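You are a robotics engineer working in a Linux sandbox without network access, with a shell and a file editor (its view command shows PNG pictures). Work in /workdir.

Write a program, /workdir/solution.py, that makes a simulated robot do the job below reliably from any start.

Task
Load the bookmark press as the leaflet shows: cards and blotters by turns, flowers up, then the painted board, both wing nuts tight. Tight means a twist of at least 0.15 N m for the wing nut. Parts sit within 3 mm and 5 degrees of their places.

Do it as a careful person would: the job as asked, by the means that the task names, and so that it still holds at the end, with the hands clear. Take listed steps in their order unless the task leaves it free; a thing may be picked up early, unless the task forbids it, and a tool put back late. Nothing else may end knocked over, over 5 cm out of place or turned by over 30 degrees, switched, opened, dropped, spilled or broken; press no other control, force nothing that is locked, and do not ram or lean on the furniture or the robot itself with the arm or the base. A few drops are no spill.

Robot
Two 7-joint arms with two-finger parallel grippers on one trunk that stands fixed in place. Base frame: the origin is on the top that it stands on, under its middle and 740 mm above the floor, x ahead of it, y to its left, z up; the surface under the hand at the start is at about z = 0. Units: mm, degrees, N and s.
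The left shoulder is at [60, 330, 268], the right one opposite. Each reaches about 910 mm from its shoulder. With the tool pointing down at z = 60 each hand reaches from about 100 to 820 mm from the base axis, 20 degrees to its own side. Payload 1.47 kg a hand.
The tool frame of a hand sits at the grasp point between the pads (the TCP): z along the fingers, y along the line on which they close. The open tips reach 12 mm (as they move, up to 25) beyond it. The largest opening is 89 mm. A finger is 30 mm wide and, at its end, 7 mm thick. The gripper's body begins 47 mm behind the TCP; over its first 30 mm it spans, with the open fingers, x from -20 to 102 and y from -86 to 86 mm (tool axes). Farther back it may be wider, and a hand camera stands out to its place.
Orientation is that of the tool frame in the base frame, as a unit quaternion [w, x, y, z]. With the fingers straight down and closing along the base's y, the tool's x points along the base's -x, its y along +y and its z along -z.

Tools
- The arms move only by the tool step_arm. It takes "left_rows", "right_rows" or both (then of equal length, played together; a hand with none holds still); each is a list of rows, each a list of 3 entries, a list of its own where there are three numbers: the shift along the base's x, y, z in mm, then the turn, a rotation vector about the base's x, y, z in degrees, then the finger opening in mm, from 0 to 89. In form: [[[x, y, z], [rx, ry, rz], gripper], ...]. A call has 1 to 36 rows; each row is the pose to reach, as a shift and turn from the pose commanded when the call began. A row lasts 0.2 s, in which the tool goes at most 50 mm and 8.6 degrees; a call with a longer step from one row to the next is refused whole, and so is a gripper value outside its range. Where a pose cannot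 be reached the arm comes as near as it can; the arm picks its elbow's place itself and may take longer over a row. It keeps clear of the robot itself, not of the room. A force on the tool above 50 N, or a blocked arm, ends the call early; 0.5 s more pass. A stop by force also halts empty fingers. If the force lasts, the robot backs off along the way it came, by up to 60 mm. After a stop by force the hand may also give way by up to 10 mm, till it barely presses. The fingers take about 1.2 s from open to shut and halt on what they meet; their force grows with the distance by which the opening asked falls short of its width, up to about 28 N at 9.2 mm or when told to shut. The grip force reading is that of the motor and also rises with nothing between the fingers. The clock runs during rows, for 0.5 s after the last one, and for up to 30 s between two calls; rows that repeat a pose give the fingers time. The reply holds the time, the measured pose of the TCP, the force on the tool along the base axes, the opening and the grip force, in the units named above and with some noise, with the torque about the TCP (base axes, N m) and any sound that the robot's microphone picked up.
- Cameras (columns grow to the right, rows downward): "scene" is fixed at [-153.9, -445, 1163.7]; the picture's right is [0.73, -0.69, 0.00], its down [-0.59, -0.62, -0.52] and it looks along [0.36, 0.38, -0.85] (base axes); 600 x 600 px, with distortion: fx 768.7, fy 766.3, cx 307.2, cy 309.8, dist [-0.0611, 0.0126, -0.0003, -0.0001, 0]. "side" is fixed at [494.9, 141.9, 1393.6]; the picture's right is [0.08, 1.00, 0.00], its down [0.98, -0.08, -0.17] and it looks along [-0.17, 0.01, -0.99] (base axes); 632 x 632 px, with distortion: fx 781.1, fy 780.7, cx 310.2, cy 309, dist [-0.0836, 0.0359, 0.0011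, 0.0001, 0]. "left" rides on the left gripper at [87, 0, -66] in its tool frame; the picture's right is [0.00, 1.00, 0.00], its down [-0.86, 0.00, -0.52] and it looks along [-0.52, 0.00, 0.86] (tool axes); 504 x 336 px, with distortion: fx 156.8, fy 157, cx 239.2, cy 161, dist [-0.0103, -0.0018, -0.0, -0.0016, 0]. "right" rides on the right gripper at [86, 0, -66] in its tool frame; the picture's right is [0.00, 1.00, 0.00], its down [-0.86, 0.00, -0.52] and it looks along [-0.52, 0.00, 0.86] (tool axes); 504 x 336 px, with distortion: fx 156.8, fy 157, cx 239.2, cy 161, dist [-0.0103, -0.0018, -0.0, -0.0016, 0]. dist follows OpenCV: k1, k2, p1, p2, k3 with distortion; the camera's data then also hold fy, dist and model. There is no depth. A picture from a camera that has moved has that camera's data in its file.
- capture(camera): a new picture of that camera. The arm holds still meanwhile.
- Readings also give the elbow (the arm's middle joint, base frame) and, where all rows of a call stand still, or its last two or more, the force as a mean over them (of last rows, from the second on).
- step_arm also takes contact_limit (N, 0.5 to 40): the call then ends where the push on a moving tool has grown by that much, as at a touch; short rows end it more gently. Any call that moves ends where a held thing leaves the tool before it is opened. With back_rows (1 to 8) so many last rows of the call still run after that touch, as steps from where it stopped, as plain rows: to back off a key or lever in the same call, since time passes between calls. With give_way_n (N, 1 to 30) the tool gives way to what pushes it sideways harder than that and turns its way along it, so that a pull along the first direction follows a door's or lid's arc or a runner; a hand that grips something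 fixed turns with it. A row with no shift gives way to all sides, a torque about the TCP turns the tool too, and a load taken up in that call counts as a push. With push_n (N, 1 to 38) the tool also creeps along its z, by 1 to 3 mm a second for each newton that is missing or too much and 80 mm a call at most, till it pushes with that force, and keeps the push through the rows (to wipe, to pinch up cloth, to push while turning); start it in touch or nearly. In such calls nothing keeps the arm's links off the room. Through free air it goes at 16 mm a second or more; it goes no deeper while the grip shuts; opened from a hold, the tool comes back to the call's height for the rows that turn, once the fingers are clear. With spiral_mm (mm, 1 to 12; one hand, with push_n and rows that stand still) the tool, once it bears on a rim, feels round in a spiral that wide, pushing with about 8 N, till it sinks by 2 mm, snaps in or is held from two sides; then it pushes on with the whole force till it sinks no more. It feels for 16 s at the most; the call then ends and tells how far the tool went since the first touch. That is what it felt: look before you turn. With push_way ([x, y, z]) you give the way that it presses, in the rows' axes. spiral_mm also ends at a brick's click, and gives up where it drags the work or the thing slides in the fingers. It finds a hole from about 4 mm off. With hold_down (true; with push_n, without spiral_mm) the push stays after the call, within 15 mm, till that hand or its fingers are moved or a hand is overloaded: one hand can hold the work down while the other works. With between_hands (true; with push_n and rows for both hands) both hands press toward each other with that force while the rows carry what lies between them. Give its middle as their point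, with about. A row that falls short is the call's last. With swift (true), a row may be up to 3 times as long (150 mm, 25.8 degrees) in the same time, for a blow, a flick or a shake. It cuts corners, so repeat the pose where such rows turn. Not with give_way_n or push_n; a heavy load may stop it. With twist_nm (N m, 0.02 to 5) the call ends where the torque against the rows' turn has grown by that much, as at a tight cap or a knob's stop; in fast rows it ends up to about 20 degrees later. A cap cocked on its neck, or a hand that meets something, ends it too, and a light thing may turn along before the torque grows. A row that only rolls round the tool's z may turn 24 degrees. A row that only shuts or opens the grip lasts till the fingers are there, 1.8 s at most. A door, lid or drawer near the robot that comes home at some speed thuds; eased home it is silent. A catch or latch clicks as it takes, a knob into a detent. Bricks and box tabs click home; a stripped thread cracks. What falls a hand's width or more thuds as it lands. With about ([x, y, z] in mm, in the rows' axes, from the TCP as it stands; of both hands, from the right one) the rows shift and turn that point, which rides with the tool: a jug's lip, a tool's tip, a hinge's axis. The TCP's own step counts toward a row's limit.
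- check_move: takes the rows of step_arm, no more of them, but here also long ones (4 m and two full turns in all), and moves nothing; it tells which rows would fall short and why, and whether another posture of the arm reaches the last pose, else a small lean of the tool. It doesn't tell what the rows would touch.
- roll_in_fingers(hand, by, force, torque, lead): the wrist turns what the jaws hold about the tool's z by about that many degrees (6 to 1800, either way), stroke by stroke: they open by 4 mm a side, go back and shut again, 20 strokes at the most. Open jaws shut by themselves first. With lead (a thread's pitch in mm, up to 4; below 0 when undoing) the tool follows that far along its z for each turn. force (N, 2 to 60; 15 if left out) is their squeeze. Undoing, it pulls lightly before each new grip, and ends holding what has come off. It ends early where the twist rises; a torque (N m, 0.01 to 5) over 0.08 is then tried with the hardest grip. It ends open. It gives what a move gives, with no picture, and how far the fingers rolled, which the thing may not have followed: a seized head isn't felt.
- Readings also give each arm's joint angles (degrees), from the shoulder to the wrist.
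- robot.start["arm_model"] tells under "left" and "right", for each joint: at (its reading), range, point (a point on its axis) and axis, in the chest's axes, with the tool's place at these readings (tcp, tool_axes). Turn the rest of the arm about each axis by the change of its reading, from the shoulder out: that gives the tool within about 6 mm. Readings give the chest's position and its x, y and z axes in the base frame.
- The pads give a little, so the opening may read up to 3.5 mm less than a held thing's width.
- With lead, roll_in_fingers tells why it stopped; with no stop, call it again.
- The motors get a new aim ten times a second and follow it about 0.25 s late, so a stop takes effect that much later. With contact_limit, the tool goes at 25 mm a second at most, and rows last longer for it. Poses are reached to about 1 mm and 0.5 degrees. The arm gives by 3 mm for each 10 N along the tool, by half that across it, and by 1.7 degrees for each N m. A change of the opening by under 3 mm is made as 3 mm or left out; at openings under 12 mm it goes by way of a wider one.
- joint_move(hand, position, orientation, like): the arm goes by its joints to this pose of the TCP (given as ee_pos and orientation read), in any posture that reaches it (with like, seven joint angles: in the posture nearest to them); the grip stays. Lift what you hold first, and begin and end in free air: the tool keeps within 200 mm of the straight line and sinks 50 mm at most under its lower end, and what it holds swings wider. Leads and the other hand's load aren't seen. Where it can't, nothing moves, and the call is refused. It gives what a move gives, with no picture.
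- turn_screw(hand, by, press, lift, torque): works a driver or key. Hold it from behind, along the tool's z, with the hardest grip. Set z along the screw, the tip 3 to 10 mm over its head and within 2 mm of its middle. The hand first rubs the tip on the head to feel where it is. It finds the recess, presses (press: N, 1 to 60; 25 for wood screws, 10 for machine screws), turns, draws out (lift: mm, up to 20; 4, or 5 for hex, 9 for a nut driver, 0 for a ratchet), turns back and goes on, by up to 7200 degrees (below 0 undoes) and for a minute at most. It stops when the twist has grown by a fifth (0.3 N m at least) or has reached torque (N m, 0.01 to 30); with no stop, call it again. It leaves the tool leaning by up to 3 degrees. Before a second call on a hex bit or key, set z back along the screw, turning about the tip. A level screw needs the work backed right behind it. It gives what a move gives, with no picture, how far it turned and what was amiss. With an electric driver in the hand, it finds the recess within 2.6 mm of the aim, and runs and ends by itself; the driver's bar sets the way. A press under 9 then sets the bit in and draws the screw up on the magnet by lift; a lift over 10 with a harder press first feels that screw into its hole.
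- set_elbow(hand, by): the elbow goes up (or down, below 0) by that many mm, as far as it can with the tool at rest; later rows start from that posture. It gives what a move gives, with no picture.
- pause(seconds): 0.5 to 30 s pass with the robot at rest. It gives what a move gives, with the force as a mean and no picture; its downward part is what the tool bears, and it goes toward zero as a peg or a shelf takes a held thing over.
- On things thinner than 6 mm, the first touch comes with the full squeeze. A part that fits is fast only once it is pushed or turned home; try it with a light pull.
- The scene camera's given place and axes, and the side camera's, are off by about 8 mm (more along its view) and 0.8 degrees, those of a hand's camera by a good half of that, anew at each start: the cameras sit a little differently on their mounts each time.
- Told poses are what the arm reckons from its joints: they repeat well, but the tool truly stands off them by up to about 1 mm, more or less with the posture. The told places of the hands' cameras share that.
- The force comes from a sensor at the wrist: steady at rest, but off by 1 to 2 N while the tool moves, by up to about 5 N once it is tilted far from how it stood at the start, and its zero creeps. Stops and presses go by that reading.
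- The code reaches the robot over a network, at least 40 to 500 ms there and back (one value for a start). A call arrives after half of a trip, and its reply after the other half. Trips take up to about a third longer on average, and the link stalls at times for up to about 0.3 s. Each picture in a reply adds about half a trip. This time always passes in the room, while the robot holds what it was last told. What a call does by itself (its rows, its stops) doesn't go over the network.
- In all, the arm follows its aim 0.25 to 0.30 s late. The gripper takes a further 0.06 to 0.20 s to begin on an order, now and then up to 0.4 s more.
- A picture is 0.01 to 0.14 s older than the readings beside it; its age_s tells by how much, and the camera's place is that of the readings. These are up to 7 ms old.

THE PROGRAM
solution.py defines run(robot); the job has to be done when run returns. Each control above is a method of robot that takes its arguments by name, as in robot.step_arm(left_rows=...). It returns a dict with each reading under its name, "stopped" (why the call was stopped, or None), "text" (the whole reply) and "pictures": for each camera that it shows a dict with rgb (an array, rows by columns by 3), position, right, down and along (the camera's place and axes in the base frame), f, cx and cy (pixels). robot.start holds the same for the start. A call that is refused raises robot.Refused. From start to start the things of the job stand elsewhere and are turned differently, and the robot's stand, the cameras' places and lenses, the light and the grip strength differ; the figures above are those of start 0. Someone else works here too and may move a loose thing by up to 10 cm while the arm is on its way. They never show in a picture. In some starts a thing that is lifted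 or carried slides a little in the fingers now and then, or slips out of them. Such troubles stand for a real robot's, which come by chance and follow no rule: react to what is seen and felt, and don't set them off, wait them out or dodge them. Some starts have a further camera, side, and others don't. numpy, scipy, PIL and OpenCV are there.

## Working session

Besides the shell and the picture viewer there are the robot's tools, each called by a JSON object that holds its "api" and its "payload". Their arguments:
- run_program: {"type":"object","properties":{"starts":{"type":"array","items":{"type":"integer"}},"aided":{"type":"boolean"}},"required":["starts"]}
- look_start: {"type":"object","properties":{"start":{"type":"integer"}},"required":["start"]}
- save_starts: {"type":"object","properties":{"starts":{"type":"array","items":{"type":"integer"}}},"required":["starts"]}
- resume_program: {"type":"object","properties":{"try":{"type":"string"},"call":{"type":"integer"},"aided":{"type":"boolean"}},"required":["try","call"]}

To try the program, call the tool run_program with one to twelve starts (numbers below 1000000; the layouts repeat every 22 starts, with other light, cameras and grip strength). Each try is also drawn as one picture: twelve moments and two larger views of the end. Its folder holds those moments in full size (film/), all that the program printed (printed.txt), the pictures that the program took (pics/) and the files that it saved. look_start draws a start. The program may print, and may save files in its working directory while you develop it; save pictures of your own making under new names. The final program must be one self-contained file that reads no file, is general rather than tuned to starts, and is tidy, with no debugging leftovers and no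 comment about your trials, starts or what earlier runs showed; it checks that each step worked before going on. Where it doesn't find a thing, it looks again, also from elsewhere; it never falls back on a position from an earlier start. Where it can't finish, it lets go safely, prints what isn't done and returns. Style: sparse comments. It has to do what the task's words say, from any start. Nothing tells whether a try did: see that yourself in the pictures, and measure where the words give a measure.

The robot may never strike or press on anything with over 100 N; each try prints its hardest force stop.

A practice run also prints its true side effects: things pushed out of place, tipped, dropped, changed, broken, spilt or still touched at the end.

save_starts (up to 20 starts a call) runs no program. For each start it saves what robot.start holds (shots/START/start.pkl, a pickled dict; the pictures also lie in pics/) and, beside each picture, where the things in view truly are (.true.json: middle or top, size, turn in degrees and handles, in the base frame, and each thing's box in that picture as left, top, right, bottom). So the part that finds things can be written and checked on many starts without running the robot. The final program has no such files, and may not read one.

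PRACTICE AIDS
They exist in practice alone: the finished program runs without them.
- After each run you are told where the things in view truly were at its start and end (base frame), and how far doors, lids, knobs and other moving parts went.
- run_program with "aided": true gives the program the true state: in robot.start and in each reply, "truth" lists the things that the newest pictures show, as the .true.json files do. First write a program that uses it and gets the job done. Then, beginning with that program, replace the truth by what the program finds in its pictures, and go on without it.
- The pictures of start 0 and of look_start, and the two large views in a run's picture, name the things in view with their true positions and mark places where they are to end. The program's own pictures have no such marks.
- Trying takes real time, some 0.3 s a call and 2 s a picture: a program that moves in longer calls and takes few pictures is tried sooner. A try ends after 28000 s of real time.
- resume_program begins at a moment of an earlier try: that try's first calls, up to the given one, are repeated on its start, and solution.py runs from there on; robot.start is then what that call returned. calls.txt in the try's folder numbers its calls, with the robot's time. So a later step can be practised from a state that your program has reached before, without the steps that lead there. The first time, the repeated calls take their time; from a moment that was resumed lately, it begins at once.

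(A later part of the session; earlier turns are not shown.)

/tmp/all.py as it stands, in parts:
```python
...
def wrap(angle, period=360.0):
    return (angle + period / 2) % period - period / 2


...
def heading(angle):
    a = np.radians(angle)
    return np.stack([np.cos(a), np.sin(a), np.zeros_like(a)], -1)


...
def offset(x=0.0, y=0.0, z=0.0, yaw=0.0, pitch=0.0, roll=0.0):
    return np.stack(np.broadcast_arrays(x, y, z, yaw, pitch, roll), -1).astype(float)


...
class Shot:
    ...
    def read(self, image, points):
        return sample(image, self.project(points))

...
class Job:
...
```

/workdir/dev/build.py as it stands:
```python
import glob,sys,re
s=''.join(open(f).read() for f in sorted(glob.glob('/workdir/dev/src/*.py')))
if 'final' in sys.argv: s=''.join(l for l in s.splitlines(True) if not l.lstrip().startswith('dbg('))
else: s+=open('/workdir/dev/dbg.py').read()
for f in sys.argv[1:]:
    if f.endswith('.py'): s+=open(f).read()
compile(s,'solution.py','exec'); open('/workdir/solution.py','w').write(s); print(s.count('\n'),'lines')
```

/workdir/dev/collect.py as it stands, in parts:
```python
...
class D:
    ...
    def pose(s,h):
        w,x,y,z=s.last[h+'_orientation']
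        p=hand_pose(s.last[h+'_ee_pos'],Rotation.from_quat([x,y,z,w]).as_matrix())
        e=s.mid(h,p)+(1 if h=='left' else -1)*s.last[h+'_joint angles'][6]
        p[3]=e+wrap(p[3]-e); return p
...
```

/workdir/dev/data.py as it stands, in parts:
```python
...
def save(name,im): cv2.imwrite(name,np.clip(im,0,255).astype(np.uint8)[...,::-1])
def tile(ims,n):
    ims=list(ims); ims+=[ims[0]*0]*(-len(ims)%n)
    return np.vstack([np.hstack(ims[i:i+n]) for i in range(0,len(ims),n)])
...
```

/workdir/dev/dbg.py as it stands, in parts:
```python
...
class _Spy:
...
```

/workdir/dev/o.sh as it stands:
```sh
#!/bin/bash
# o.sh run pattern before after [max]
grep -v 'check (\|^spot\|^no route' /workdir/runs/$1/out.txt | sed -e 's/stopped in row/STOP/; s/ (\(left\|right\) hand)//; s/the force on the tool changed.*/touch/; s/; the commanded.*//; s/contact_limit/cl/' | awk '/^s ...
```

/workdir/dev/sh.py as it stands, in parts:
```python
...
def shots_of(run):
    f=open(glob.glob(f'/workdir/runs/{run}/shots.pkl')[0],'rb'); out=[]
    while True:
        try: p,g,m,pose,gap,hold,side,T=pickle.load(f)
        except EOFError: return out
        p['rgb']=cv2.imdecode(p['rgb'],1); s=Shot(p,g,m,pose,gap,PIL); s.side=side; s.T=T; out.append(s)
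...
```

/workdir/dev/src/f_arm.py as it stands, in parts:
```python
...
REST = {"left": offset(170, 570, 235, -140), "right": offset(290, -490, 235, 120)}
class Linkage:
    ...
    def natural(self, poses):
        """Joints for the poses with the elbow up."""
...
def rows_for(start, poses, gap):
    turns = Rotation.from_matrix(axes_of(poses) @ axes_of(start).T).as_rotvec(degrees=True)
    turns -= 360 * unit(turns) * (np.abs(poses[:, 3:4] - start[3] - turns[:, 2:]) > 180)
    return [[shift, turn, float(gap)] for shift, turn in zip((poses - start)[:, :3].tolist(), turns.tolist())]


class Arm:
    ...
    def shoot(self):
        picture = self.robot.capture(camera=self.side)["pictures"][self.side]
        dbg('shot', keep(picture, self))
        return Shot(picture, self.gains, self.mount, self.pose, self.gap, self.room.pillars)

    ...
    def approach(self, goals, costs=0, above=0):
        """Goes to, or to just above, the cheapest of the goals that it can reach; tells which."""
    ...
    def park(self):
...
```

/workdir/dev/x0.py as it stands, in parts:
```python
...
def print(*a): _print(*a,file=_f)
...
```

```bash
cd /workdir && cat dev/sh.py && python dev/sh.py 019_start0 39 40 40l 41 && dev/o.sh 019_start0 'does not lie still' 45 2
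```

```text
exec(open('/workdir/dev/data.py').read())
def shots_of(run):
    f=open(glob.glob(f'/workdir/runs/{run}/shots.pkl')[0],'rb'); out=[]
    while True:
        try: p,g,m,pose,gap,hold,side,T=pickle.load(f)
        except EOFError: return out
        p['rgb']=cv2.imdecode(p['rgb'],1); s=Shot(p,g,m,pose,gap,PIL); s.side=side; s.T=T; out.append(s)
def tr(s,n): return [t for t in s.T if n in t['name'] and 'tray' not in t['name']]
if __name__=='__main__' and sys.argv[0].endswith('sh.py'):
    ims=[]
    for a in sys.argv[1:]:
        if 'start' in a: S=shots_of(a)
        elif a.endswith('l'): ims.append(PAL[S[int(a[:-1])].labels])
        else: ims.append(S[int(a)].raw)
    save('/workdir/dev/m0.png',tile(ims,2 if len(ims)<=4 else 3))
  l 338.3 [ 327.3 269.1 222.2 -106.88 20.22 -0.2 ] 88.9 [0.8, 0.2, -0.1] 0.03    #43
  l 341.0 [327.4 2.2 235.2 -97.51 25.15 0.24] 88.9 [1.1, 0.3, -0.2] 0.04    #44
  l 343.7 [ 173.6 28.8 185. -106.59 20.6 0.13] 88.9 [1.0, 0.0, 0.1] 0.03    #45
  r 345.5 [ 289.8 -490. 234.4 119.74 -0.06 -0.1 ] 88.9 [0.9, 0.5, -1.0] 0.01   
  l 350.2 [ 169.9 570.1 234.7 -140.12 -0.15 0.07] 88.9 [0.4, 0.1, -0.2] -0.01   
reset left [-31.1 -48.7 -27.2 150.7 -20.7 75.8 -4.6]
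  r 354.1 [ 326.4 -466.6 226.3 83.36 23.7 -0.07] 88.9 [1.4, 0.1, -0.7] -0.08    #46
  r 356.6 [ 288.7 -269.8 245.4 91.39 22.67 -0.05] 88.9 [1.7, 0.3, -0.3] -0.09    #47
  r 359.3 [322. -16.4 221.5 103.05 21.43 -0.09] 88.9 [1.4, -0.1, -0.5] -0.07    #48
  r 361.7 [181.8 -14.7 169.1 105.48 20.24 -0.21] 88.9 [1.8, 0.0, -0.6] -0.08    #49
room (-448.0, 748.0) -698.0 528.0 152.0 0.77316266
  r 370.3 [ 289.8 -490.3 234.4 119.74 -0.1 0.06] 88.9 [0.7, -0.1, -1.0] 0.0   
  l 373.5 [250. 150.3 130. 179.89 -0.34 0. ] 88.9 [0.3, 0.3, 0.1] -0.02    #50
  l 378.8 [304.2 181.8 110.2 39.88 0.28 0.22] 88.9 [0.2, 0.3, -0.1] -0.01    #51
fit card 2 [314.2 151.53 16.8 83.84 0.23 -0.06] 0.28 0.97 1.0
fit card 2 [314.2 151.53 16.8 83.84 0.23 -0.06] 0.28 0.97 1.0
fit base 2 [314. 151.08 15.27 83.86 0.18 -0.08] 0.27 0.98 1.0
fit base 2 [314. 151.08 15.27 83.86 0.18 -0.08] 0.27 0.98 1.0
survey False {'card': [[314.0, 146.0, 83.0], [304.0, 440.0, 92.0], [216.0, 440.0, 88.0]], 'daisy': [[584.0, -236.0, 88.0]], 'fern': [[380.0, -108.0, 88.0]], 'board': [[432.0, -360.0, 0.0]]}
  l 382.6 [304.3 181.9 110.3 40.13 0.18 0.19] 74.1 [0.2, 0.2, -0.1] -0.01   
  l 384.9 [313.5 142.1 125.2 83.19 -0.08 0.09] 74.1 [0.6, 0.5, -0.2] -0.01    #52
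fit card 1 [313.26 150.25 17.82 83.86 2.36 -0.2 ] 0.56 1.0 1.0
fit card 1 [313.28 150.28 17.47 83.86 2.29 -0.05] 0.56 1.0 1.0
fit card 1 [313.28 150.28 17.58 83.86 2.35 -0.04] 0.56 1.0 1.0
fit card 1 [313.26 150.29 17.37 83.85 2.2 -0.23] 0.56 1.0 1.0
fit card 1 [313.47 150.31 17.1 83.86 2.53 2.17] 0.54 1.0 1.0
fit card 1 [311.04 150.57 24.87 83.85 2.5 -21.73] 0.54 1.0 1.0
sheet [311.04 150.57 24.87 83.85 2.5 -21.73] ('T', [321.0, 150.0, 44.0], -94.0, 56)
  l 389.8 [305.8 147.8 81.7 83.95 2.72 -21.78] 74.1 [0.7, 0.2, -0.1] -0.03    #53
fit card 1 [312.5 151.15 18.35 83.4 2.84 -0.24] 0.6 1.0 1.0
sheet [312.5 151.15 18.35 83.4 2.84 -0.24] ('T', [321.0, 150.0, 44.0], -94.0, 56)
  l 391.9 [311.8 148. 76.8 83.59 2.68 0.09] 74.1 [0.3, 0.1, -0.1] -0.01    #54
fit card 1 [313.42 151.15 17.31 83.94 1.94 0.2 ] 0.4 1.0 1.0
fit card 1 [314.01 156.6 17.59 84. 3.89 -1.8 ] 0.12 1.0 1.0
fit card 1 [308.87 152.72 29.94 84.18 3.34 -32.28] 0.36 1.0 1.0
sheet [308.87 152.72 29.94 84.18 3.34 -32.28] ('T', [321.0, 150.0, 44.0], -94.0, 56)
  l 395.8 [301.7 150.2 86.2 84.1 3.18 -32.39] 74.1 [0.7, 0.5, -0.1] -0.06    #55
fit card 1 [306.41 125.62 27.87 85.69 -2.29 3.44] 0.6 0.85 1.0
sheet [306.41 125.62 27.87 85.69 -2.29 3.44] ('T', [321.0, 150.0, 44.0], -94.0, 56)
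  l 399.0 [305.6 121.7 85.4 85.54 -2.35 0.01] 74.1 [0.5, 0.7, -0.4] -0.01    #56
fit card 1 [313.46 149.64 17.57 83.94 2.04 1.06] 0.64 1.0 1.0
fit card 1 [306.57 115.6 29.75 90.1 -18.13 0.14] 0.41 0.6 1.0
fit card 1 [302.18 124.27 55.91 84.41 6.79 -54.4 ] 0.54 0.86 1.0
sheet [302.18 124.27 55.91 84.41 6.79 -54.4 ] ('T', [321.0, 150.0, 44.0], -94.0, 56)
  l 403.1 [290.7 122.2 109.3 84.19 6.69 -54.34] 74.1 [0.8, 0.1, -0.4] -0.06   
TROUBLE the card does not lie still
  l 407.4 [314.2 390. 201.9 165.58 2.64 -21.6 ] 74.1 [0.6, 0.1, 0.0] 0.01   
  l 410.6 [ 169.2 568.9 234.7 -140.01 0.24 0.33] 74.1 [0.2, 0.3, -0.1] 0.0   
```

View /workdir/dev/m0.png

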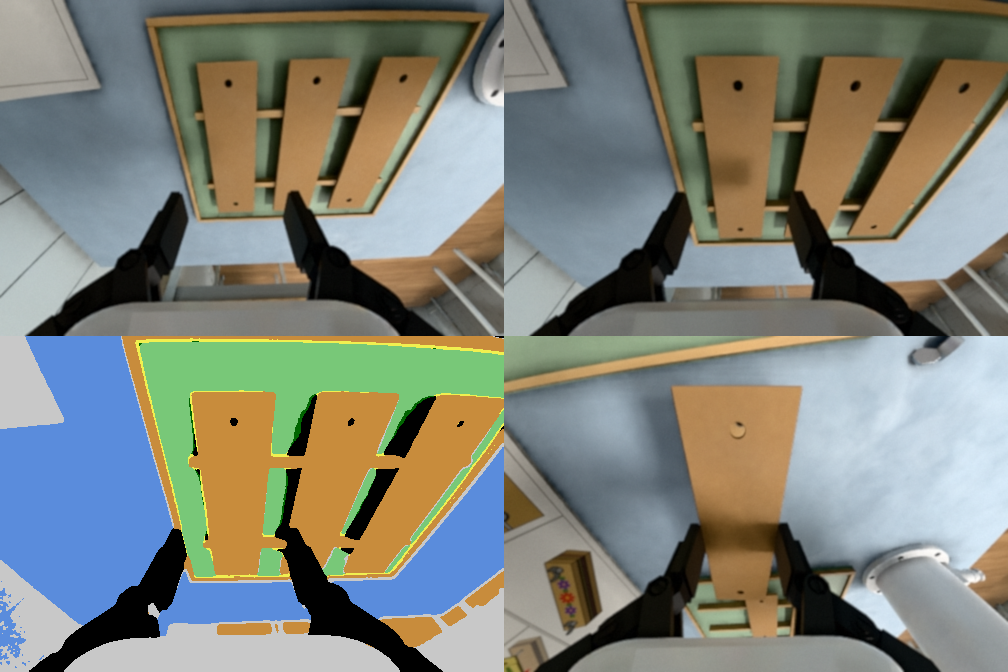

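```bash
cd /workdir && for d in runs/01[5-9]_*; do n=$(grep -c 'left the tool' $d/out.txt 2>/dev/null); echo $d $n; done; dev/o.sh 019_start18 'left the tool' 5 2 3
```

```text
runs/015_start1 0
runs/016_start0
runs/016_start15
runs/016_start20
runs/016_start5
runs/017_start0 0
runs/017_start1 0
runs/017_start7 6
runs/018_start0 2
runs/018_start1 1
runs/018_start18 5
runs/018_start4 0
runs/018_start5 0
runs/018_start7 4
runs/019_start0 1
runs/019_start18 6
runs/019_start20 0
runs/019_start4 0
runs/019_start5 1
runs/019_start6 0
  r 190.6 [521.5 196.6 20.7 105.11 -0. 0. ] 63.6 [0.2, -0.7, 5.2] 0.0 {'push_n': 5}  
  r 193.0 [521.1 197.1 22.4 105.27 -0.09 0.07] 56.0 [-1.0, -1.9, 8.4] 0.04 {'push_n': 8}  
  r 194.3 [520.5 196.5 41.4 105.21 -0. 0. ] 56.0 [0.2, -0.2, -0.3] -0.01    #28
fit daisy 1 [519.97 199.39 21.93 105.34 -0.33 0.01] 1.0 1.0 0.92
held [ 2.93 -0.25 -19.47 0.13 -0.33 0.01]
  r 198.2 [283. 339.2 67.3 179.66 0. 0.11] 49.6 [0.3, -0.1, -0.2] 0.0  STOP 14: the held thing left the tool
TROUBLE the right hand did not arrive (STOP 14: the held thing left the tool
  r 199.5 [283. 339.4 67.5 179.66 -0. 0. ] 67.6 [0.3, 0.0, 0.1] -0.01   
  r 200.6 [283. 338.7 97.2 179.66 0.11 -0. ] 67.6 [0.3, 0.0, -0.3] 0.02   
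--
  r 338.5 [520.1 197.4 21.6 90.16 -0.16 -0. ] 58.4 [-1.7, -0.7, 6.8] -0.11 {'push_n': 5}  
  r 340.8 [520.4 197.8 22.4 90.32 -0.32 -0. ] 56.0 [-1.7, -1.1, 8.4] -0.03 {'push_n': 8}  
  r 342.0 [519.9 195.5 41. 90.32 -0.32 -0. ] 56.0 [0.3, 0.1, -0.4] 0.0    #50
fit daisy 1 [519.89 197.91 21.51 90.73 -0.3 0.01] 1.0 1.0 0.9
held [ 2.3 -0.01 -19.51 0.4 0.03 0.01]
  r 344.1 [508.9 133.1 105.8 89.84 0.16 -0. ] 49.6 [0.7, -0.1, -0.2] 0.0  STOP 4: the held thing left the tool
TROUBLE the right hand did not arrive (STOP 4: the held thing left the tool
  r 345.3 [509.3 133. 105.6 89.92 0.08 0.08] 67.6 [0.4, 0.0, -0.3] 0.0   
```

```bash
cd /workdir && grep -n 'TROUBLE\|STEP\|THIN' runs/019_start18/out.txt | head -30;  grep -n 'TROUBLE\|STEP\|THIN' runs/019_start4/out.txt | head -12; grep -n 'TROUBLE\|STEP\|THIN' runs/019_start20/out.txt | head -12
```

```text
1:STEP finding the press and making room for the hands real 0
70:STEP taking the painted board off the blotters real 84
94:STEP thin real 115
95:THIN 0
119:THIN 1
138:TROUBLE the right hand did not arrive (stopped in row 14 (right hand): the held thing left the tool; the commanded pose is now the measured one)
180:THIN 0
204:THIN 1
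226:THIN 2
248:THIN 3
267:TROUBLE the right hand did not arrive (stopped in row 4 (right hand): the held thing left the tool; the commanded pose is now the measured one)
309:THIN 0
329:TROUBLE the right hand did not arrive (stopped in row 8 (right hand): the held thing left the tool; the commanded pose is now the measured one)
372:THIN 0
383:TROUBLE the right hand did not arrive (out of reach)
427:THIN 0
434:TROUBLE the right hand did not arrive (out of reach)
477:THIN 0
484:TROUBLE the right hand did not arrive (out of reach)
528:THIN 0
535:TROUBLE the right hand did not arrive (out of reach)
576:THIN 0
583:TROUBLE the right hand did not arrive (out of reach)
1:STEP finding the press and making room for the hands real 0
71:STEP taking the painted board off the blotters real 100
92:STEP thin real 123
93:THIN 0
114:THIN 1
135:TROUBLE it found no way there; nothing moved
178:THIN 0
202:THIN 1
222:TROUBLE the right hand finds no way there
223:TROUBLE the right hand finds no way there
224:TROUBLE the right hand finds no way there
225:TROUBLE the right hand finds no way there
1:STEP finding the press and making room for the hands real 0
69:STEP taking the painted board off the blotters real 82
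90:STEP thin real 102
91:THIN 0
112:THIN 1
134:THIN 2
156:THIN 3
178:THIN 4
200:STEP layer 1 (card) real 208
219:TROUBLE the right hand finds no way there
250:TROUBLE the left hand finds no way there
270:TROUBLE the left hand finds no way there
```

```bash
cd /workdir && for d in 017_start7 018_start0 018_start1 018_start18 018_start7 019_start5; do echo == $d; dev/o.sh $d 'left the tool$' 3 0 3 | grep -v '^fit\|^--' | cut -c1-150; done
```

```text
== 017_start7
  r 131.4 [ 341.2 -54.1 126.2 -166.67 -1.27 -0.03] 56.0 [-0.1, 0.2, -0.9] -0.02    #22
held [ 3.32 -0.26 -12.01 -0.11 -0.38 -0. ]
  r 134.5 [ 504.9 -203.9 127. -110.36 0.29 -0.22] 49.6 [-0.3, 0.3, -0.1] 0.01  STOP 10: the held thing left the tool
TROUBLE the right hand did not arrive (STOP 10: the held thing left the tool
sheet [303.79 298.56 1.12 -0.41 0.07 0.65] ('T', [304.0, 299.0, 1.0], 0.0, 0)
  l 304.6 [308.2 298.5 44.3 179.43 -0.11 0.34] 73.9 [0.0, -0.3, 0.7] 0.01   
  l 306.4 [307.7 298.4 22.3 179.43 -0.11 0.34] 73.9 [0.0, -0.3, 0.6] 0.01 {'cl': 4}  
  l 308.6 [309.3 298.1 25. 179.54 0.23 0.11] 50.4 [0.4, -0.2, 1.2] 0.0  STOP 1: the held thing left the tool
== 018_start0
  r 463.7 [ 379.9 -113.4 39.7 89.19 -3.57 -0.14] 74.1 [0.5, 0.0, -0.7] 0.01 {'cl': 4}  
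  r 465.7 [ 380.5 -113.2 41. 89.59 -3.49 0.09] 55.9 [-0.3, -0.2, 2.1] 0.04   
  r 467.1 [ 379.4 -113.8 65. 89.6 -3.49 -0.07] 55.9 [0.3, 0.0, -0.7] 0.0   
  r 468.4 [ 379.3 -113.5 73.1 89.68 -3.56 0.01] 51.3 [0.6, -0.4, -0.8] 0.01  STOP 1: the held thing left the tool
TROUBLE the right hand did not arrive (STOP 1: the held thing left the tool
== 018_start1
  r 304.2 [214.1 240.1 25.4 -1.26 0.11 -0. ] 62.9 [0.1, -0.1, 0.0] 0.01 {'cl': 4}  
  r 306.6 [215. 240.2 20.5 -1.26 -0. 0. ] 62.9 [-0.1, 0.0, 0.5] 0.0 {'cl': 3} STOP 9: touch
  r 307.6 [214.8 240.2 21.4 -1.26 0.11 -0. ] 62.9 [-0.3, -0.1, -0.2] -0.01   
  r 309.7 [215.1 241.5 25.1 -1.26 -0.11 0.69] 48.1 [0.2, -0.3, 1.4] 0.01  STOP 1: the held thing left the tool
== 018_start18
  r 133.4 [ 412.2 -547.4 42.8 83.76 -4.39 -0.09] 74.0 [0.1, 0.0, 0.2] 0.01 {'cl': 4}  
  r 135.3 [ 412.2 -547.4 42.7 83.76 -4.39 -0.09] 56.4 [0.3, -0.2, 0.1] -0.01   
  r 136.5 [ 411.9 -547.3 68.4 83.76 -4.31 -0.17] 56.4 [-0.2, -0.1, -0.7] 0.0   
  r 138.3 [ 391.1 -513.3 125.1 108.17 -4.01 -0.07] 49.6 [0.0, 0.0, 0.0] 0.0  STOP 6: the held thing left the tool
TROUBLE the right hand did not arrive (STOP 6: the held thing left the tool
  r 193.1 [ 404. -512.4 50.6 -87.41 0.97 0.18] 56.0 [-0.8, 0.5, 2.7] 0.01   
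  r 194.3 [ 403.3 -512. 75.1 -87.41 1.05 0.1 ] 56.0 [0.2, -0.1, -1.1] -0.01   
  r 199.3 [ 163.6 -138.6 48.2 -165.07 0.1 0.13] 56.0 [0.2, -0.1, -0.9] 0.01   
  r 201.2 [ 164. -137. 34.6 -165.07 -0.01 0.11] 60.8 [0.2, -0.1, 0.0] 0.01 {'cl': 3} STOP 7: the held thing left the tool
== 018_start7
  r 190.5 [219.4 -67.9 33.3 -94.46 0.17 0.16] 73.6 [-0.3, -0.1, 0.1] 0.0 {'cl': 4}  
  r 192.5 [219.4 -67.9 33.5 -94.46 0.17 0.16] 56.0 [-0.2, 0.0, 0.3] -0.01   
  r 193.7 [219. -67.2 58.7 -94.46 0.17 0.16] 56.0 [-0.1, 0.1, 0.0] -0.01   
  r 195.2 [218.7 -59.9 125.1 -89.11 0.16 0.16] 51.2 [0.1, 0.0, -0.3] 0.0  STOP 3: the held thing left the tool
TROUBLE the right hand did not arrive (STOP 3: the held thing left the tool
  l 858.9 [ 493. -183.3 27.2 -166.11 44.74 0.25] 45.1 [0.0, -0.9, 1.0] 0.11 {'cl': 3}  
  l 860.1 [ 493.3 -183. 27.9 -166.02 44.75 0.17] 36.1 [0.0, 0.7, 2.5] 0.12   
  l 861.3 [ 492.6 -183.1 57.2 -166.17 44.75 0.1 ] 36.1 [0.3, -0.7, 0.2] 0.09   
  l 863.2 [ 446.9 -211.4 124.7 -157.93 24.97 -0.07] 21.3 [-0.1, -0.4, 0.4] 0.04  STOP 6: the held thing left the tool
== 019_start5
  r 1063.5 [194.3 60.7 53.7 -17.83 -0.13 -0.1 ] 36.7 [1.2, -0.3, -0.6] 0.0   
  r 1065.6 [194.6 61.1 35.4 -17.83 -0.11 0.02] 36.7 [1.0, -0.5, -0.5] -0.01 {'cl': 3}  
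  r 1067.5 [194.7 60.8 30.4 -17.83 -0.13 -0.1 ] 36.7 [1.0, -0.6, -0.3] -0.01 {'cl': 3}  
  r 1069.7 [194.5 61.2 31.2 -17.49 -0.03 -0.23] 13.3 [1.0, -0.3, 0.1] -0.01  STOP 1: the held thing left the tool
```

```bash
cd /workdir && sed -n 125,136p runs/019_start4/out.txt | cut -c1-220; echo ...; sed -n 212,224p runs/019_start4/out.txt | cut -c1-220; echo; sed -n 200,219p runs/019_start20/out.txt | cut -c1-220;  sed -n 240,250p runs/019_start20/out.txt | cut -c1-250
```

```text
  r 214.7 [156.8 121.9 23.7 -30.13 -0.28 -0.16] 62.9 [-0.7, -0.1, -0.2] 0.0 {'contact_limit': 4}  
  r 216.8 [156.5 122.5 20.4 -29.91 0.03 0.11] 63.1 [-0.5, 0.3, 5.0] -0.02 {'push_n': 5}  
  r 219.6 [156.6 123.2 22. -29.8 -0. 0. ] 56.0 [-0.3, 0.1, 7.1] 0.01 {'push_n': 8}  
  r 221.1 [156.2 121.2 43.2 -29.91 0.03 0.11] 56.0 [-0.4, 0.1, -0.1] -0.01   
shot 28
fit daisy 1 [159.85 119.65 23.02 -29.78 -0.03 0.11] 0.98 1.0 0.93
held [ 3.95 0.43 -20.18 0.13 -0.06 -0. ]
  r 226.4 [ 218.6 -162.2 164.9 -127.69 -0.15 0.31] 56.0 [-0.2, 0.1, -0.4] 0.0   
  r 230.3 [ 290.1 -490.2 234.5 120.15 -0.14 0.21] 56.0 [-0.7, 0.0, -0.2] 0.0   
reset right [-148.3 64.3 133. 145.7 -41.2 89.5 67.1]
TROUBLE it found no way there; nothing moved
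  r 234.5 [ 600.8 -303. 48.2 89.84 0.16 -0. ] 56.0 [-0.4, 0.1, -0.3] -0.01   
...
  r 343.3 [163.5 138.1 43.7 150.09 0.03 0.11] 63.1 [-0.4, -0.1, 0.0] 0.0   
  r 345.2 [163.9 138.1 23.9 150.09 0.03 0.11] 63.1 [-0.2, -0.2, -0.2] -0.01 {'contact_limit': 4}  
  r 347.9 [164.6 139.3 20.4 150.09 -0.03 -0.11] 63.1 [-0.6, -0.5, 3.9] -0.02 {'push_n': 5}  
  r 350.5 [165. 139.9 22. 150.09 -0.11 0.03] 56.0 [0.2, -0.3, 7.6] 0.01 {'push_n': 8}  
  r 352.1 [163.9 138.3 42.6 150.09 -0.11 0.03] 56.0 [-0.5, -0.5, -0.1] -0.01   
shot 44
fit daisy 1 [160.69 139.18 22.59 150.17 -0.29 0.06] 1.0 1.0 0.95
held [ 3.18 0.83 -20.02 0.08 -0.18 0.03]
  r 357.7 [ 290. -489.2 234. 119.9 -0.06 -0.1 ] 56.0 [-0.6, 0.1, -0.2] -0.01   
reset right [ -2.6 -44. -26.3 148.9 -18.7 72.9 43.6]
TROUBLE the right hand finds no way there
TROUBLE the right hand finds no way there
TROUBLE the right hand finds no way there

STEP layer 1 (card) real 208
  r 243.1 [ 384.5 -459.6 52.5 -179.88 0.46 0.12] 88.8 [-0.3, 0.4, 0.0] 0.01   
  r 246.9 [ 279.7 65.1 110.2 -165.3 -0.16 0.33] 88.8 [0.0, 0.4, 0.0] 0.01   
shot 38
fit card 1 [288.74 61.68 13.39 14.48 -0.03 0. ] 0.92 1.0 1.0
fit card 1 [288.74 61.68 13.38 14.48 -0.03 0. ] 0.92 1.0 1.0
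fit base 1 [288.75 61.68 13.17 14.47 0.01 0. ] 0.92 1.0 1.0
bolts 5 5
press right 0 [288.75 61.68 14. 14.47 0. 0. ]  ('T', [289.0, 62.0, 25.0], 15.0, 0)
  r 248.5 [ 280.1 64.6 110.2 -165.3 -0.03 0.23] 74.0 [0.0, 0.3, -0.1] 0.01   
  check (row 12: the arm would meet the other arm; short by 9.0 mm and 4.0 degrees; no clear postu
  check (row 15: the arm would meet the other arm; short by 14.0 mm and 6.0 degrees; no clear post
  check (row 17: the arm would meet the other arm; short by 23.0 mm and 0.0 degrees; no clear post
  check (row 19: the arm would meet the other arm; short by 23.0 mm and 0.0 degrees; no clear post
  check (row 15: the arm would meet the other arm; short by 7.0 mm and 8.0 degrees; no clear postu
  check (row 17: the arm would meet the other arm; short by 13.0 mm and 13.0 degrees; no clear pos
no route right [220.14 300. 34.8 92. 0. 0. ] [ -3.68 -3.68 -3.68 -3.68 -6.77 -6.98 -21.26 -21.37]
  r 252.4 [ 289.7 -490.6 234.8 120.1 -0.21 -0.14] 74.0 [0.1, 0.4, 0.2] 0.01   
no route right [220.14 300. 34.8 92. 0. 0. ] [-17.91 -17.69 -16. -14.87 -28.45 -27.43 -37.49 -36.4 ]
TROUBLE the right hand finds no way there
no route left [319.24 243.37 247.32 -87.14 25.55 0. ] [-43.11 -48.52 -45.89 -50.23 -62.72 -66.91 -77.62 -80.14]
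  l 270.4 [ 169. 570. 235.7 -140.12 0.1 0.4 ] 88.8 [-0.3, 0.3, 0.1] -0.02   
no route left [293.12 239.69 240.42 -90.05 23.81 0. ] [-55.24 -37. -54.49 -36.23 -62.75 -69.84 -75.56 -83.84]
no route left [ 316.33 228.85 243.09 -104.04 23.81 0. ] [-54.4 -26.28 -53.33 -29.9 -73.9 -81.18 -86.03 -94.82]
no route left [ 309.61 258.58 231.13 -105.9 26.64 0. ] [ -49.46 -25.22 -49.59 -25.82 -75.9 -83.89 -90.5 -100.26]
no route left [293.64 266.18 240.43 -84.44 23.29 0. ] [-55.45 -55.55 -44.46 -40.89 -62.1 -69.47 -73.84 -82.42]
no route left [288.98 230.29 245.66 -98.44 22.68 0. ] [-54.07 -30.6 -53.66 -29.29 -68.19 -75.71 -81.57 -90.06]
no route left [322.11 251.56 244.59 -93.45 18.23 0. ] [-51.59 -50.32 -36.61 -38.46 -71.79 -79.63 -79.24 -88.38]
no route left [288.9 244.17 224.95 -97.88 17.13 0. ] [-53.2 -26.83 -50.81 -24.72 -70.93 -82.38 -79.2 -91.32]
no route left [319.24 243.37 247.32 -87.14 25.55 0. ] [-55.01 -44.64 -51.74 -45.17 -62.55 -73.58 -68.85 -81.75]
TROUBLE the left hand finds no way there
```

```bash
cd /workdir && cat dev/data.py dev/t6.py; python dev/sh.py 019_start0 6 019_start18 6 019_start20 6 019_start4 6 019_start5 6 019_start6 6
```

```text
import pickle,glob,sys,time
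open('/tmp/all.py','w').write(''.join(open(f).read() for f in sorted(glob.glob('/workdir/dev/src/*.py')))); exec(compile(open('/tmp/all.py').read(),'/tmp/all.py','exec'))
def dbg(*a): VERB and print(*a)
VERB=0
truth=keep=lambda *a:""
PIL=np.array([[0,0,0],[60,330,0],[60,-330,0.]])
PAL=np.uint8([[90,140,220],[200,200,200],[120,200,120],[200,140,60],[255,150,200],[240,240,80],[0,100,0],[255,0,0],[0,0,0]])
KIND={'press base':'base','corrugated card':'card','daisy blotter':'daisy','fern blotter':'fern','painted board':'board'}
ST=[0,2,3,5,7,8,10,11,13,15,18,20]
def load(s):
    D=pickle.load(open(f'/workdir/runs/013_start{s}/log.pkl','rb'))
    for h in('left','right'):
        g=colour_gains([e['pic'] for e in D['log'] if e['cam']==h and e['tag']=='survey'][:2]); m=np.zeros(6)
        for e in D['log']:
            if e['cam']==h: e['shot']=Shot(e['pic'],g,m,e['pose']*[1,1,1,1,1,-1],e['gap'],False,PIL)
    return D
def save(name,im): cv2.imwrite(name,np.clip(im,0,255).astype(np.uint8)[...,::-1])
def tile(ims,n):
    ims=list(ims); ims+=[ims[0]*0]*(-len(ims)%n)
    return np.vstack([np.hstack(ims[i:i+n]) for i in range(0,len(ims),n)])
np.set_printoptions(suppress=True,precision=2,linewidth=200)
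exec(open('dev/data.py').read())
import json
class R: Refused=IOError
for s in range(22):
    r=R(); r.start=pickle.load(open(f'shots/{s}/start.pkl','rb')); j=Job(r); th={}
    for f in glob.glob(f'shots/{s}/pics/*.true.json'):
        for t in json.load(open(f))['things']: th[(t['name'],tuple(t['centre']))]=t
    T=list(th.values()); get=lambda n:[t for t in T if n in t['name'] and 'tray' not in t['name']]
    L=get('leaflet')[0]['centre']; j.room.leaflet_foot=L[0]-96;j.room.leaflet_middle=L[1];j.room.leaflet_half=220
    if L[1]<0: j.room.wall=-890
    b=get('base')[0]; j.room.press=P=offset(*b['centre'][:2],14,b['yaw'])
    o=[s,'press',[round(float(a.strain(j.sheet_grasps('base',P),True).min()),1) for a in j.arms],[[round(float(j.bolt_strains(a,P,e)[1].min()),1) for a in j.arms] for e in(-1,1)]]
    for n in('card','daisy','fern','board'):
        o.append(n[0]+':'+''.join((lambda a:a.side[0] if a else '-')(j.arm_for(n,offset(*t['centre'],t['yaw']))) for t in get(n)))
    for t in get('nut'):
        nut=resting_nuts(offset(*t['centre'][:2],0,t['yaw'],0,113)[None])[0]; t0=time.time()
        H,G,D=nut_grasps(nut,lambda p:0*p[...,0]); few=np.argsort(D)[:2500]
        c=np.array([D[few]+a.strain(H[few]) for a in j.arms]); i,k=np.unravel_index(c.argmin(),c.shape);k=few[k]
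        o.append(('lr'[i],round(float(c.min()),1),int(wrap(H[k,3]-nut[3])),int(H[k,4]),int(H[k,5]),int(G[k])))
    print(*o)
print(time.time()-t0,[a.rest_joints for a in j.arms])
st=axes_of(compose(offset(pitch=LOWEST_PITCH), relative(H, nut)))[:, 2, 2] > 0.9
for k in np.where(st)[0][np.argsort(D[st])][:8]: print(D[k].round(2),wrap(H[k,3]-nut[3]).round(),H[k,4:],to_local(H[k],to_world(nut,[[0,0,15.6]]))-[15.5,0,-24.4])
```

View /workdir/dev/m0.png

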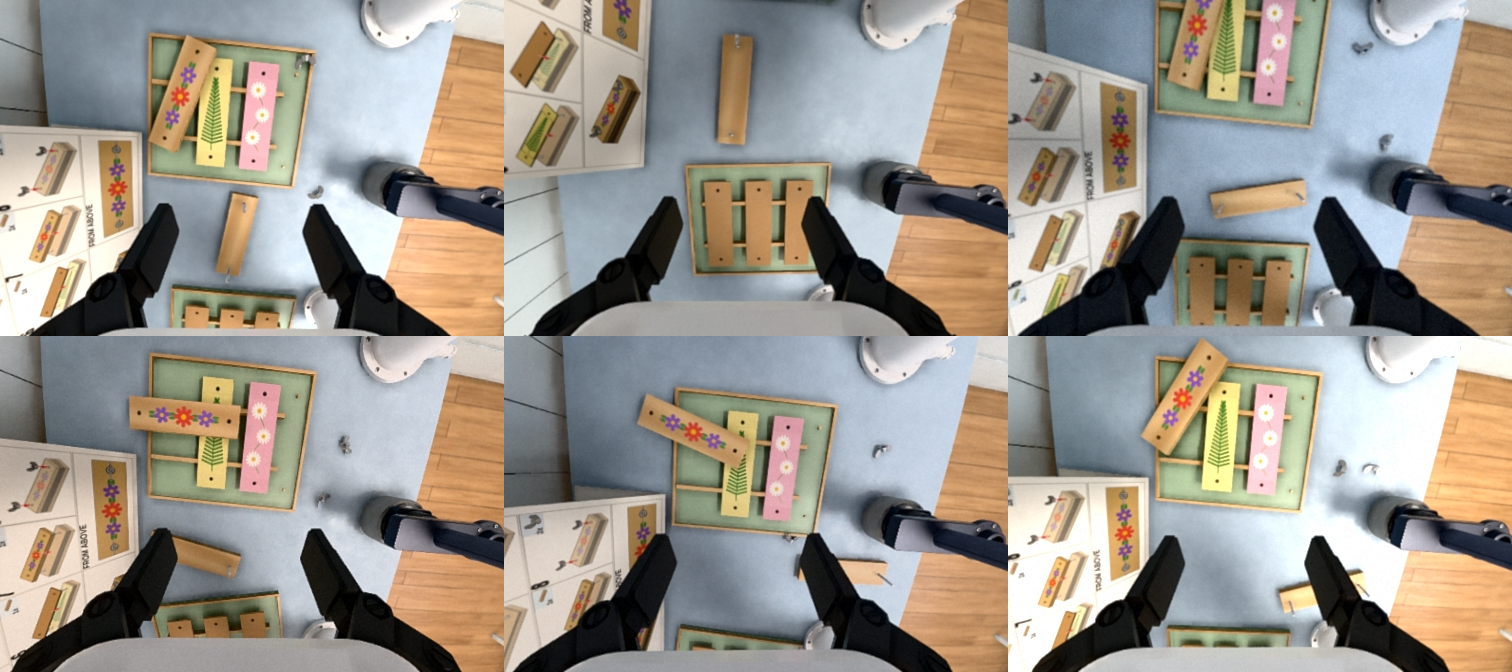

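```bash
cd /workdir && python - <<'E'
import sys
sys.argv=['x']
exec(open('dev/sh.py').read())
ims=[]
for r in ['019_start0','019_start18','019_start20','019_start4','019_start5','018_start7']:
    S=shots_of(r)
    c=[(abs(wrap(s.pose[3]-100))+abs(s.pose[4])*3-s.pose[1]/20,i) for i,s in enumerate(S)]
    i=min(c)[1]; print(r,i,S[i].pose); ims.append(S[i].raw[::-1,::-1])
save('dev/m0.png',tile(ims,3))
E
```

```text
Traceback (most recent call last):
  File "<stdin>", line 7, in <module>
AttributeError: 'Shot' object has no attribute 'pose'
```

View /workdir/dev/m0.png

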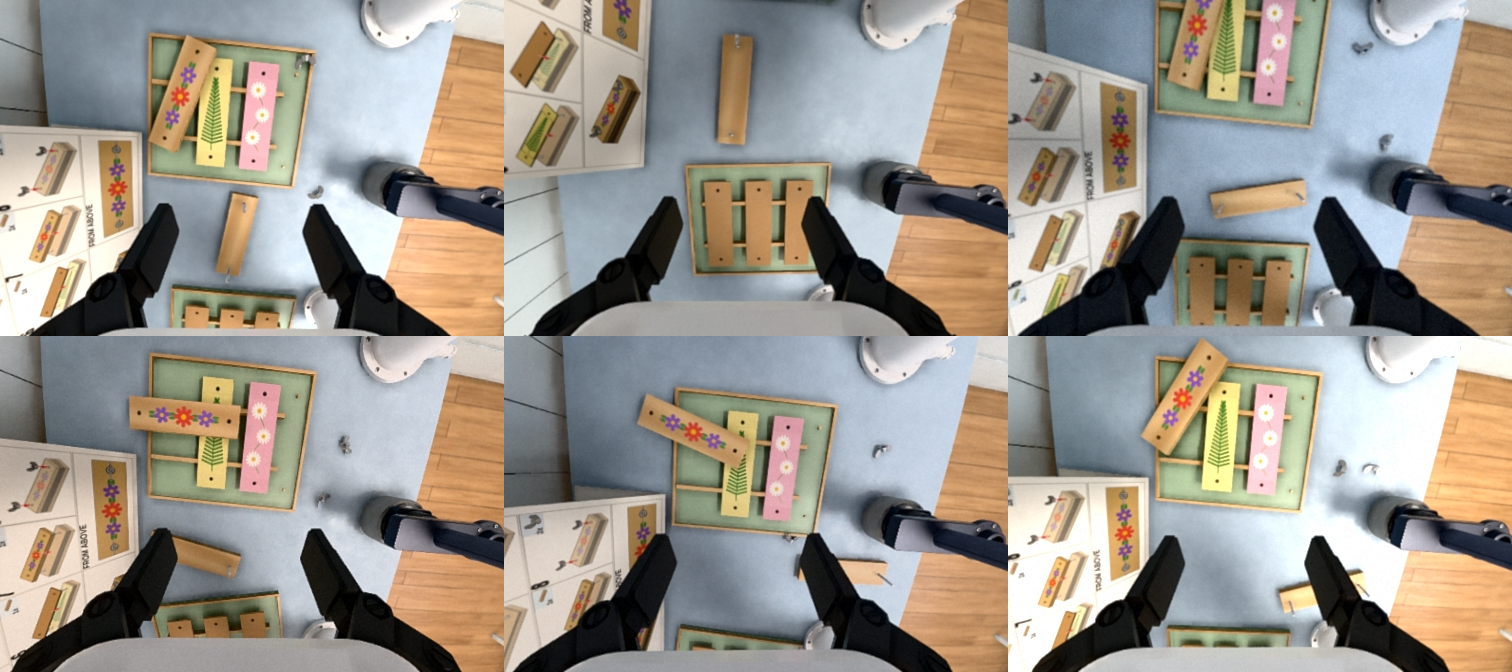

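```bash
cd /workdir && python - <<'E'
import sys
sys.argv=['x']
exec(open('dev/sh.py').read())
ims=[]
for r in ['019_start0','019_start18','019_start20','019_start4','019_start5','018_start7']:
    S=shots_of(r)
    c=[(abs(wrap(s.hand[3]-100))+abs(s.hand[4])*3-s.hand[1]/20,i) for i,s in enumerate(S)]
    i=min(c)[1]; print(r,i,S[i].hand); ims.append(S[i].raw[::-1,::-1])
save('dev/m0.png',tile(ims,3))
E
```

```text
019_start0 40 [388.1  437.1   79.9   90.     0.16   0.32]
019_start18 28 [520.5  196.5   41.4  105.21  -0.     0.  ]
019_start20 9 [248.3   78.3  105.    99.82  -0.1    0.24]
019_start4 13 [335.2  109.4  104.9   99.66   0.01  -0.16]
019_start5 201 [ 61.2  189.5  150.4   99.98   0.12  -0.4 ]
018_start7 17 [376.2  186.5  105.8   99.9    0.03  -0.32]
```

View /workdir/dev/m0.png

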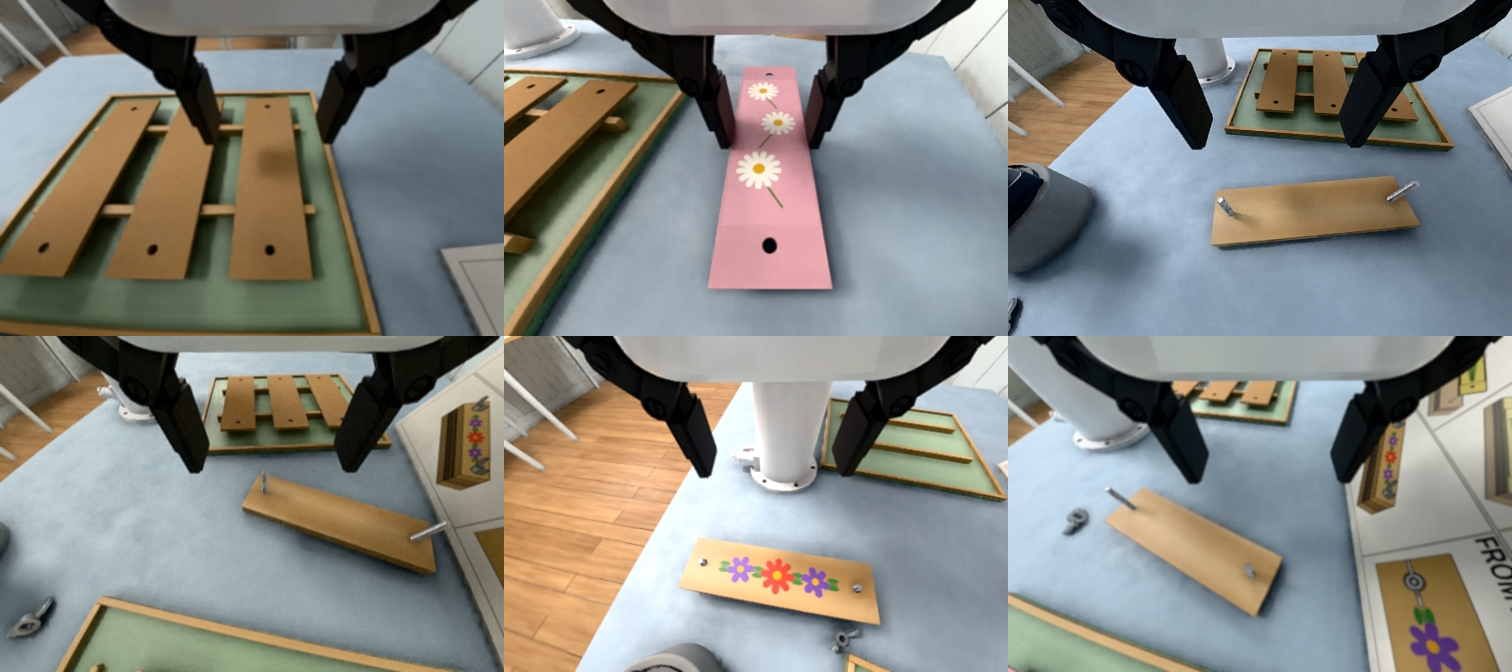

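```bash
cd /workdir && cat > dev/x2.py <<'E'

def run(robot):
    import re
    job=Job(_Spy(robot)); L,R=job.arms
    R.park()
    for y,p in((90,-50),(130,-50),(50,-50)):
        try:
            L.approach(offset(310,430,260,y,p)[None]); L.shoot()
        except Trouble as e: print(e)
    rng=np.random.default_rng(int(robot.start['left_ee_pos'][0]*10)); D=[]
    def probe(A,col,n,tag,angs):
        for i in range(n):
            a=rng.uniform(*angs); z=rng.uniform(25,150); yaw=A.aim[3]+rng.uniform(-170,170); p=rng.choice([0,0,20,-20])
            P=np.array([offset(*(col+heading(a)[:2]*r),z,yaw,p) for r in np.linspace(320,110,36)])
            r=robot.check_move(**{A.side+'_rows':rows_for(A.aim,P,74)})
            D.append((tag,P,r['text'],A.joints,A.other.joints))
    for tag,rest in(('old',REST['left']),('new',offset(330,600,330,-135))):
        L.rest=rest; L.rest_joints=L.links.natural(rest[None])[0]; L.park(); print(L.joints,L.rest_joints)
        R.approach(offset(280,60,120,-120)[None])
        probe(R,np.array([60,330]),110,tag,(-85,0))
    probe(R,np.array([0,0]),40,'post',(-30,90))
    R.approach(offset(350,-330,120,180)[None])
    probe(R,np.array([60,-330]),60,'own',(-40,80))
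    _pk.dump((D,robot.start['arm_model']),open('probe.pkl','wb'))
E
python dev/build.py dev/x2.py
```

```text
1506 lines
```

{"api": "run_program", "payload": {"starts": [0,4,18,20], "aided": true}}

```text
start 0: the program ran to its end; ended at 124 s after 344 calls; force stops 0; side effects: none; picture: runs/020_start0/film.png
truly, at the start (base frame, mm): press base middle [313.0, 151.0, 25.0], turned -97.0 degrees; corrugated card middle [217.0, 442.0, 20.0], turned -90.0 degrees; daisy blotter middle [294.0, -108.0, 19.0], turned -90.0 degrees; corrugated card middle [303.0, 442.0, 20.0], turned -90.0 degrees; fern blotter middle [380.0, -108.0, 20.0], turned -90.0 degrees; corrugated card middle [389.0, 442.0, 20.0], turned -90.0 degrees; painted board middle [440.0, -132.0, 25.0], turned 71.0 degrees; wing nut middle [147.0, 35.0, 5.0], turned 45.0 degrees; wing nut middle [217.0, -220.0, 12.0], turned -166.0 degrees; blotter tray middle [356.0, -108.0, 9.0], turned -90.0 degrees; bookmark press leaflet middle [624.0, 150.0, 133.0], turned -90.0 degrees
truly, at the end (base frame, mm): press base middle [313.0, 151.0, 25.0], turned -97.0 degrees; corrugated card middle [217.0, 442.0, 20.0], turned -90.0 degrees; daisy blotter middle [294.0, -108.0, 19.0], turned -90.0 degrees; corrugated card middle [303.0, 442.0, 20.0], turned -90.0 degrees; fern blotter middle [380.0, -108.0, 20.0], turned -90.0 degrees; corrugated card middle [389.0, 442.0, 20.0], turned -90.0 degrees; painted board middle [440.0, -132.0, 25.0], turned 71.0 degrees; wing nut middle [147.0, 35.0, 5.0], turned 45.0 degrees; wing nut middle [217.0, -220.0, 12.0], turned -166.0 degrees; blotter tray middle [356.0, -108.0, 9.0], turned -90.0 degrees; card tray middle [303.0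, 442.0, 9.0], turned -90.0 degrees
[-41.9 -45.4 -19.1 151.  -13.8  73.4 -11.6] [-65.38 -42.97   0.   151.69  -0.    71.29 -25.38]
[-33.2 -19.3  -9.8 119.3  -3.5  79.8   3.2] [-45.   -18.87   0.   119.26  -0.    79.62   0.  ]

start 4: the program ran to its end; ended at 188 s after 344 calls; force stops 0; side effects: none; picture: runs/020_start4/film.png
truly, at the start (base frame, mm): press base middle [406.0, 124.0, 25.0], turned 168.0 degrees; corrugated card middle [241.0, 348.0, 20.0], turned -77.0 degrees; daisy blotter middle [293.0, -130.0, 19.0], turned -90.0 degrees; corrugated card middle [324.0, 367.0, 20.0], turned -77.0 degrees; fern blotter middle [379.0, -130.0, 19.0], turned -90.0 degrees; corrugated card middle [408.0, 386.0, 20.0], turned -77.0 degrees; painted board middle [434.0, -154.0, 26.0], turned 0.0 degrees; wing nut middle [141.0, -26.0, 5.0], turned -119.0 degrees; wing nut middle [114.0, -143.0, 5.0], turned -69.0 degrees; bookmark press leaflet middle [629.0, 131.0, 133.0], turned -89.0 degrees; blotter tray middle [355.0, -130.0, 9.0], turned -90.0 degrees; card tray middle [324.0, 367.0, 9.0], turned -77.0 degrees
truly, at the end (base frame, mm): press base middle [406.0, 124.0, 25.0], turned 168.0 degrees; corrugated card middle [241.0, 348.0, 20.0], turned -77.0 degrees; daisy blotter middle [293.0, -130.0, 19.0], turned -90.0 degrees; corrugated card middle [324.0, 367.0, 20.0], turned -77.0 degrees; fern blotter middle [379.0, -130.0, 19.0], turned -90.0 degrees; corrugated card middle [408.0, 386.0, 20.0], turned -77.0 degrees; painted board middle [434.0, -154.0, 26.0], turned 0.0 degrees; wing nut middle [141.0, -26.0, 5.0], turned -119.0 degrees; wing nut middle [114.0, -143.0, 5.0], turned -69.0 degrees; blotter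 tray middle [355.0, -130.0, 9.0], turned -90.0 degrees; card tray middle [324.0, 367.0, 9.0], turned -77.0 degrees
[-69.7 -42.7   3.5 151.4   2.6  71.6 -27.9] [-65.36 -42.98  -0.   151.65  -0.01  71.32 -25.36]
[-66.6 -19.8  18.1 119.    6.1  80.1  -5.7] [-44.99 -18.86  -0.   119.22  -0.01  79.64   0.01]

start 18: the program ran to its end; ended at 58 s after 342 calls; force stops 0; side effects: none; picture: runs/020_start18/film.png
truly, at the start (base frame, mm): press base middle [349.0, -154.0, 25.0], turned 91.0 degrees; corrugated card middle [186.0, 107.0, 20.0], turned -84.0 degrees; daisy blotter middle [271.0, -471.0, 19.0], turned -89.0 degrees; corrugated card middle [272.0, 117.0, 20.0], turned -84.0 degrees; fern blotter middle [357.0, -470.0, 24.0], turned -89.0 degrees; corrugated card middle [357.0, 127.0, 20.0], turned -84.0 degrees; painted board middle [412.0, -542.0, 24.0], turned 84.0 degrees; wing nut middle [211.0, -443.0, 11.0], turned -77.0 degrees; wing nut middle [218.0, -620.0, 9.0], turned -57.0 degrees; bookmark press leaflet middle [618.0, -201.0, 133.0], turned -93.0 degrees; card tray middle [272.0, 117.0, 9.0], turned -84.0 degrees
truly, at the end (base frame, mm): press base middle [349.0, -154.0, 25.0], turned 91.0 degrees; corrugated card middle [186.0, 107.0, 20.0], turned -84.0 degrees; daisy blotter middle [271.0, -471.0, 19.0], turned -89.0 degrees; corrugated card middle [272.0, 117.0, 20.0], turned -84.0 degrees; fern blotter middle [357.0, -470.0, 24.0], turned -89.0 degrees; corrugated card middle [357.0, 127.0, 20.0], turned -84.0 degrees; painted board middle [412.0, -542.0, 24.0], turned 84.0 degrees; wing nut middle [211.0, -443.0, 11.0], turned -77.0 degrees; wing nut middle [218.0, -620.0, 9.0], turned -57.0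 degrees; blotter tray middle [333.0, -470.0, 9.0], turned -89.0 degrees; bookmark press leaflet middle [618.0, -201.0, 133.0], turned -93.0 degrees
[-49.1 -44.3 -13.3 151.5  -9.8  72.1 -15.6] [-65.35 -42.94   0.01 151.65  -0.    71.29 -25.35]
[-42.6 -18.8  -2.2 119.1  -0.5  79.8   0.3] [-44.98 -18.84   0.01 119.22   0.    79.62   0.02]

start 20: the program ran to its end; ended at 47 s after 342 calls; force stops 0; side effects: none; picture: runs/020_start20/film.png
truly, at the start (base frame, mm): press base middle [289.0, 62.0, 25.0], turned 15.0 degrees; corrugated card middle [223.0, 298.0, 20.0], turned -87.0 degrees; daisy blotter middle [293.0, -230.0, 19.0], turned -90.0 degrees; corrugated card middle [309.0, 302.0, 20.0], turned -87.0 degrees; fern blotter middle [379.0, -230.0, 19.0], turned -90.0 degrees; corrugated card middle [395.0, 305.0, 20.0], turned -87.0 degrees; painted board middle [427.0, -243.0, 26.0], turned 77.0 degrees; wing nut middle [35.0, -84.0, 5.0], turned -103.0 degrees; wing nut middle [123.0, -255.0, 5.0], turned 8.0 degrees; bookmark press leaflet middle [627.0, 62.0, 133.0], turned -91.0 degrees; blotter tray middle [355.0, -230.0, 9.0], turned -90.0 degrees
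truly, at the end (base frame, mm): press base middle [289.0, 62.0, 25.0], turned 15.0 degrees; corrugated card middle [223.0, 298.0, 20.0], turned -87.0 degrees; daisy blotter middle [293.0, -230.0, 19.0], turned -90.0 degrees; corrugated card middle [309.0, 302.0, 20.0], turned -87.0 degrees; fern blotter middle [379.0, -230.0, 19.0], turned -90.0 degrees; corrugated card middle [395.0, 305.0, 20.0], turned -87.0 degrees; painted board middle [427.0, -243.0, 26.0], turned 77.0 degrees; wing nut middle [35.0, -84.0, 5.0], turned -103.0 degrees; wing nut middle [123.0, -255.0, 5.0], turned 8.0 degrees; blotter tray middle [355.0, -230.0, 9.0], turned -90.0 degrees; card tray middle [309.0, 302.0, 9.0], turned -87.0 degrees
[-43.  -45.5 -18.1 151.3 -13.5  73.1 -11.7] [-65.36 -43.01   0.   151.64  -0.    71.37 -25.36]
[-34.2 -19.2  -9.1 119.4  -3.1  79.5   2.8] [-44.99 -18.88   0.   119.21  -0.    79.68   0.02]
```

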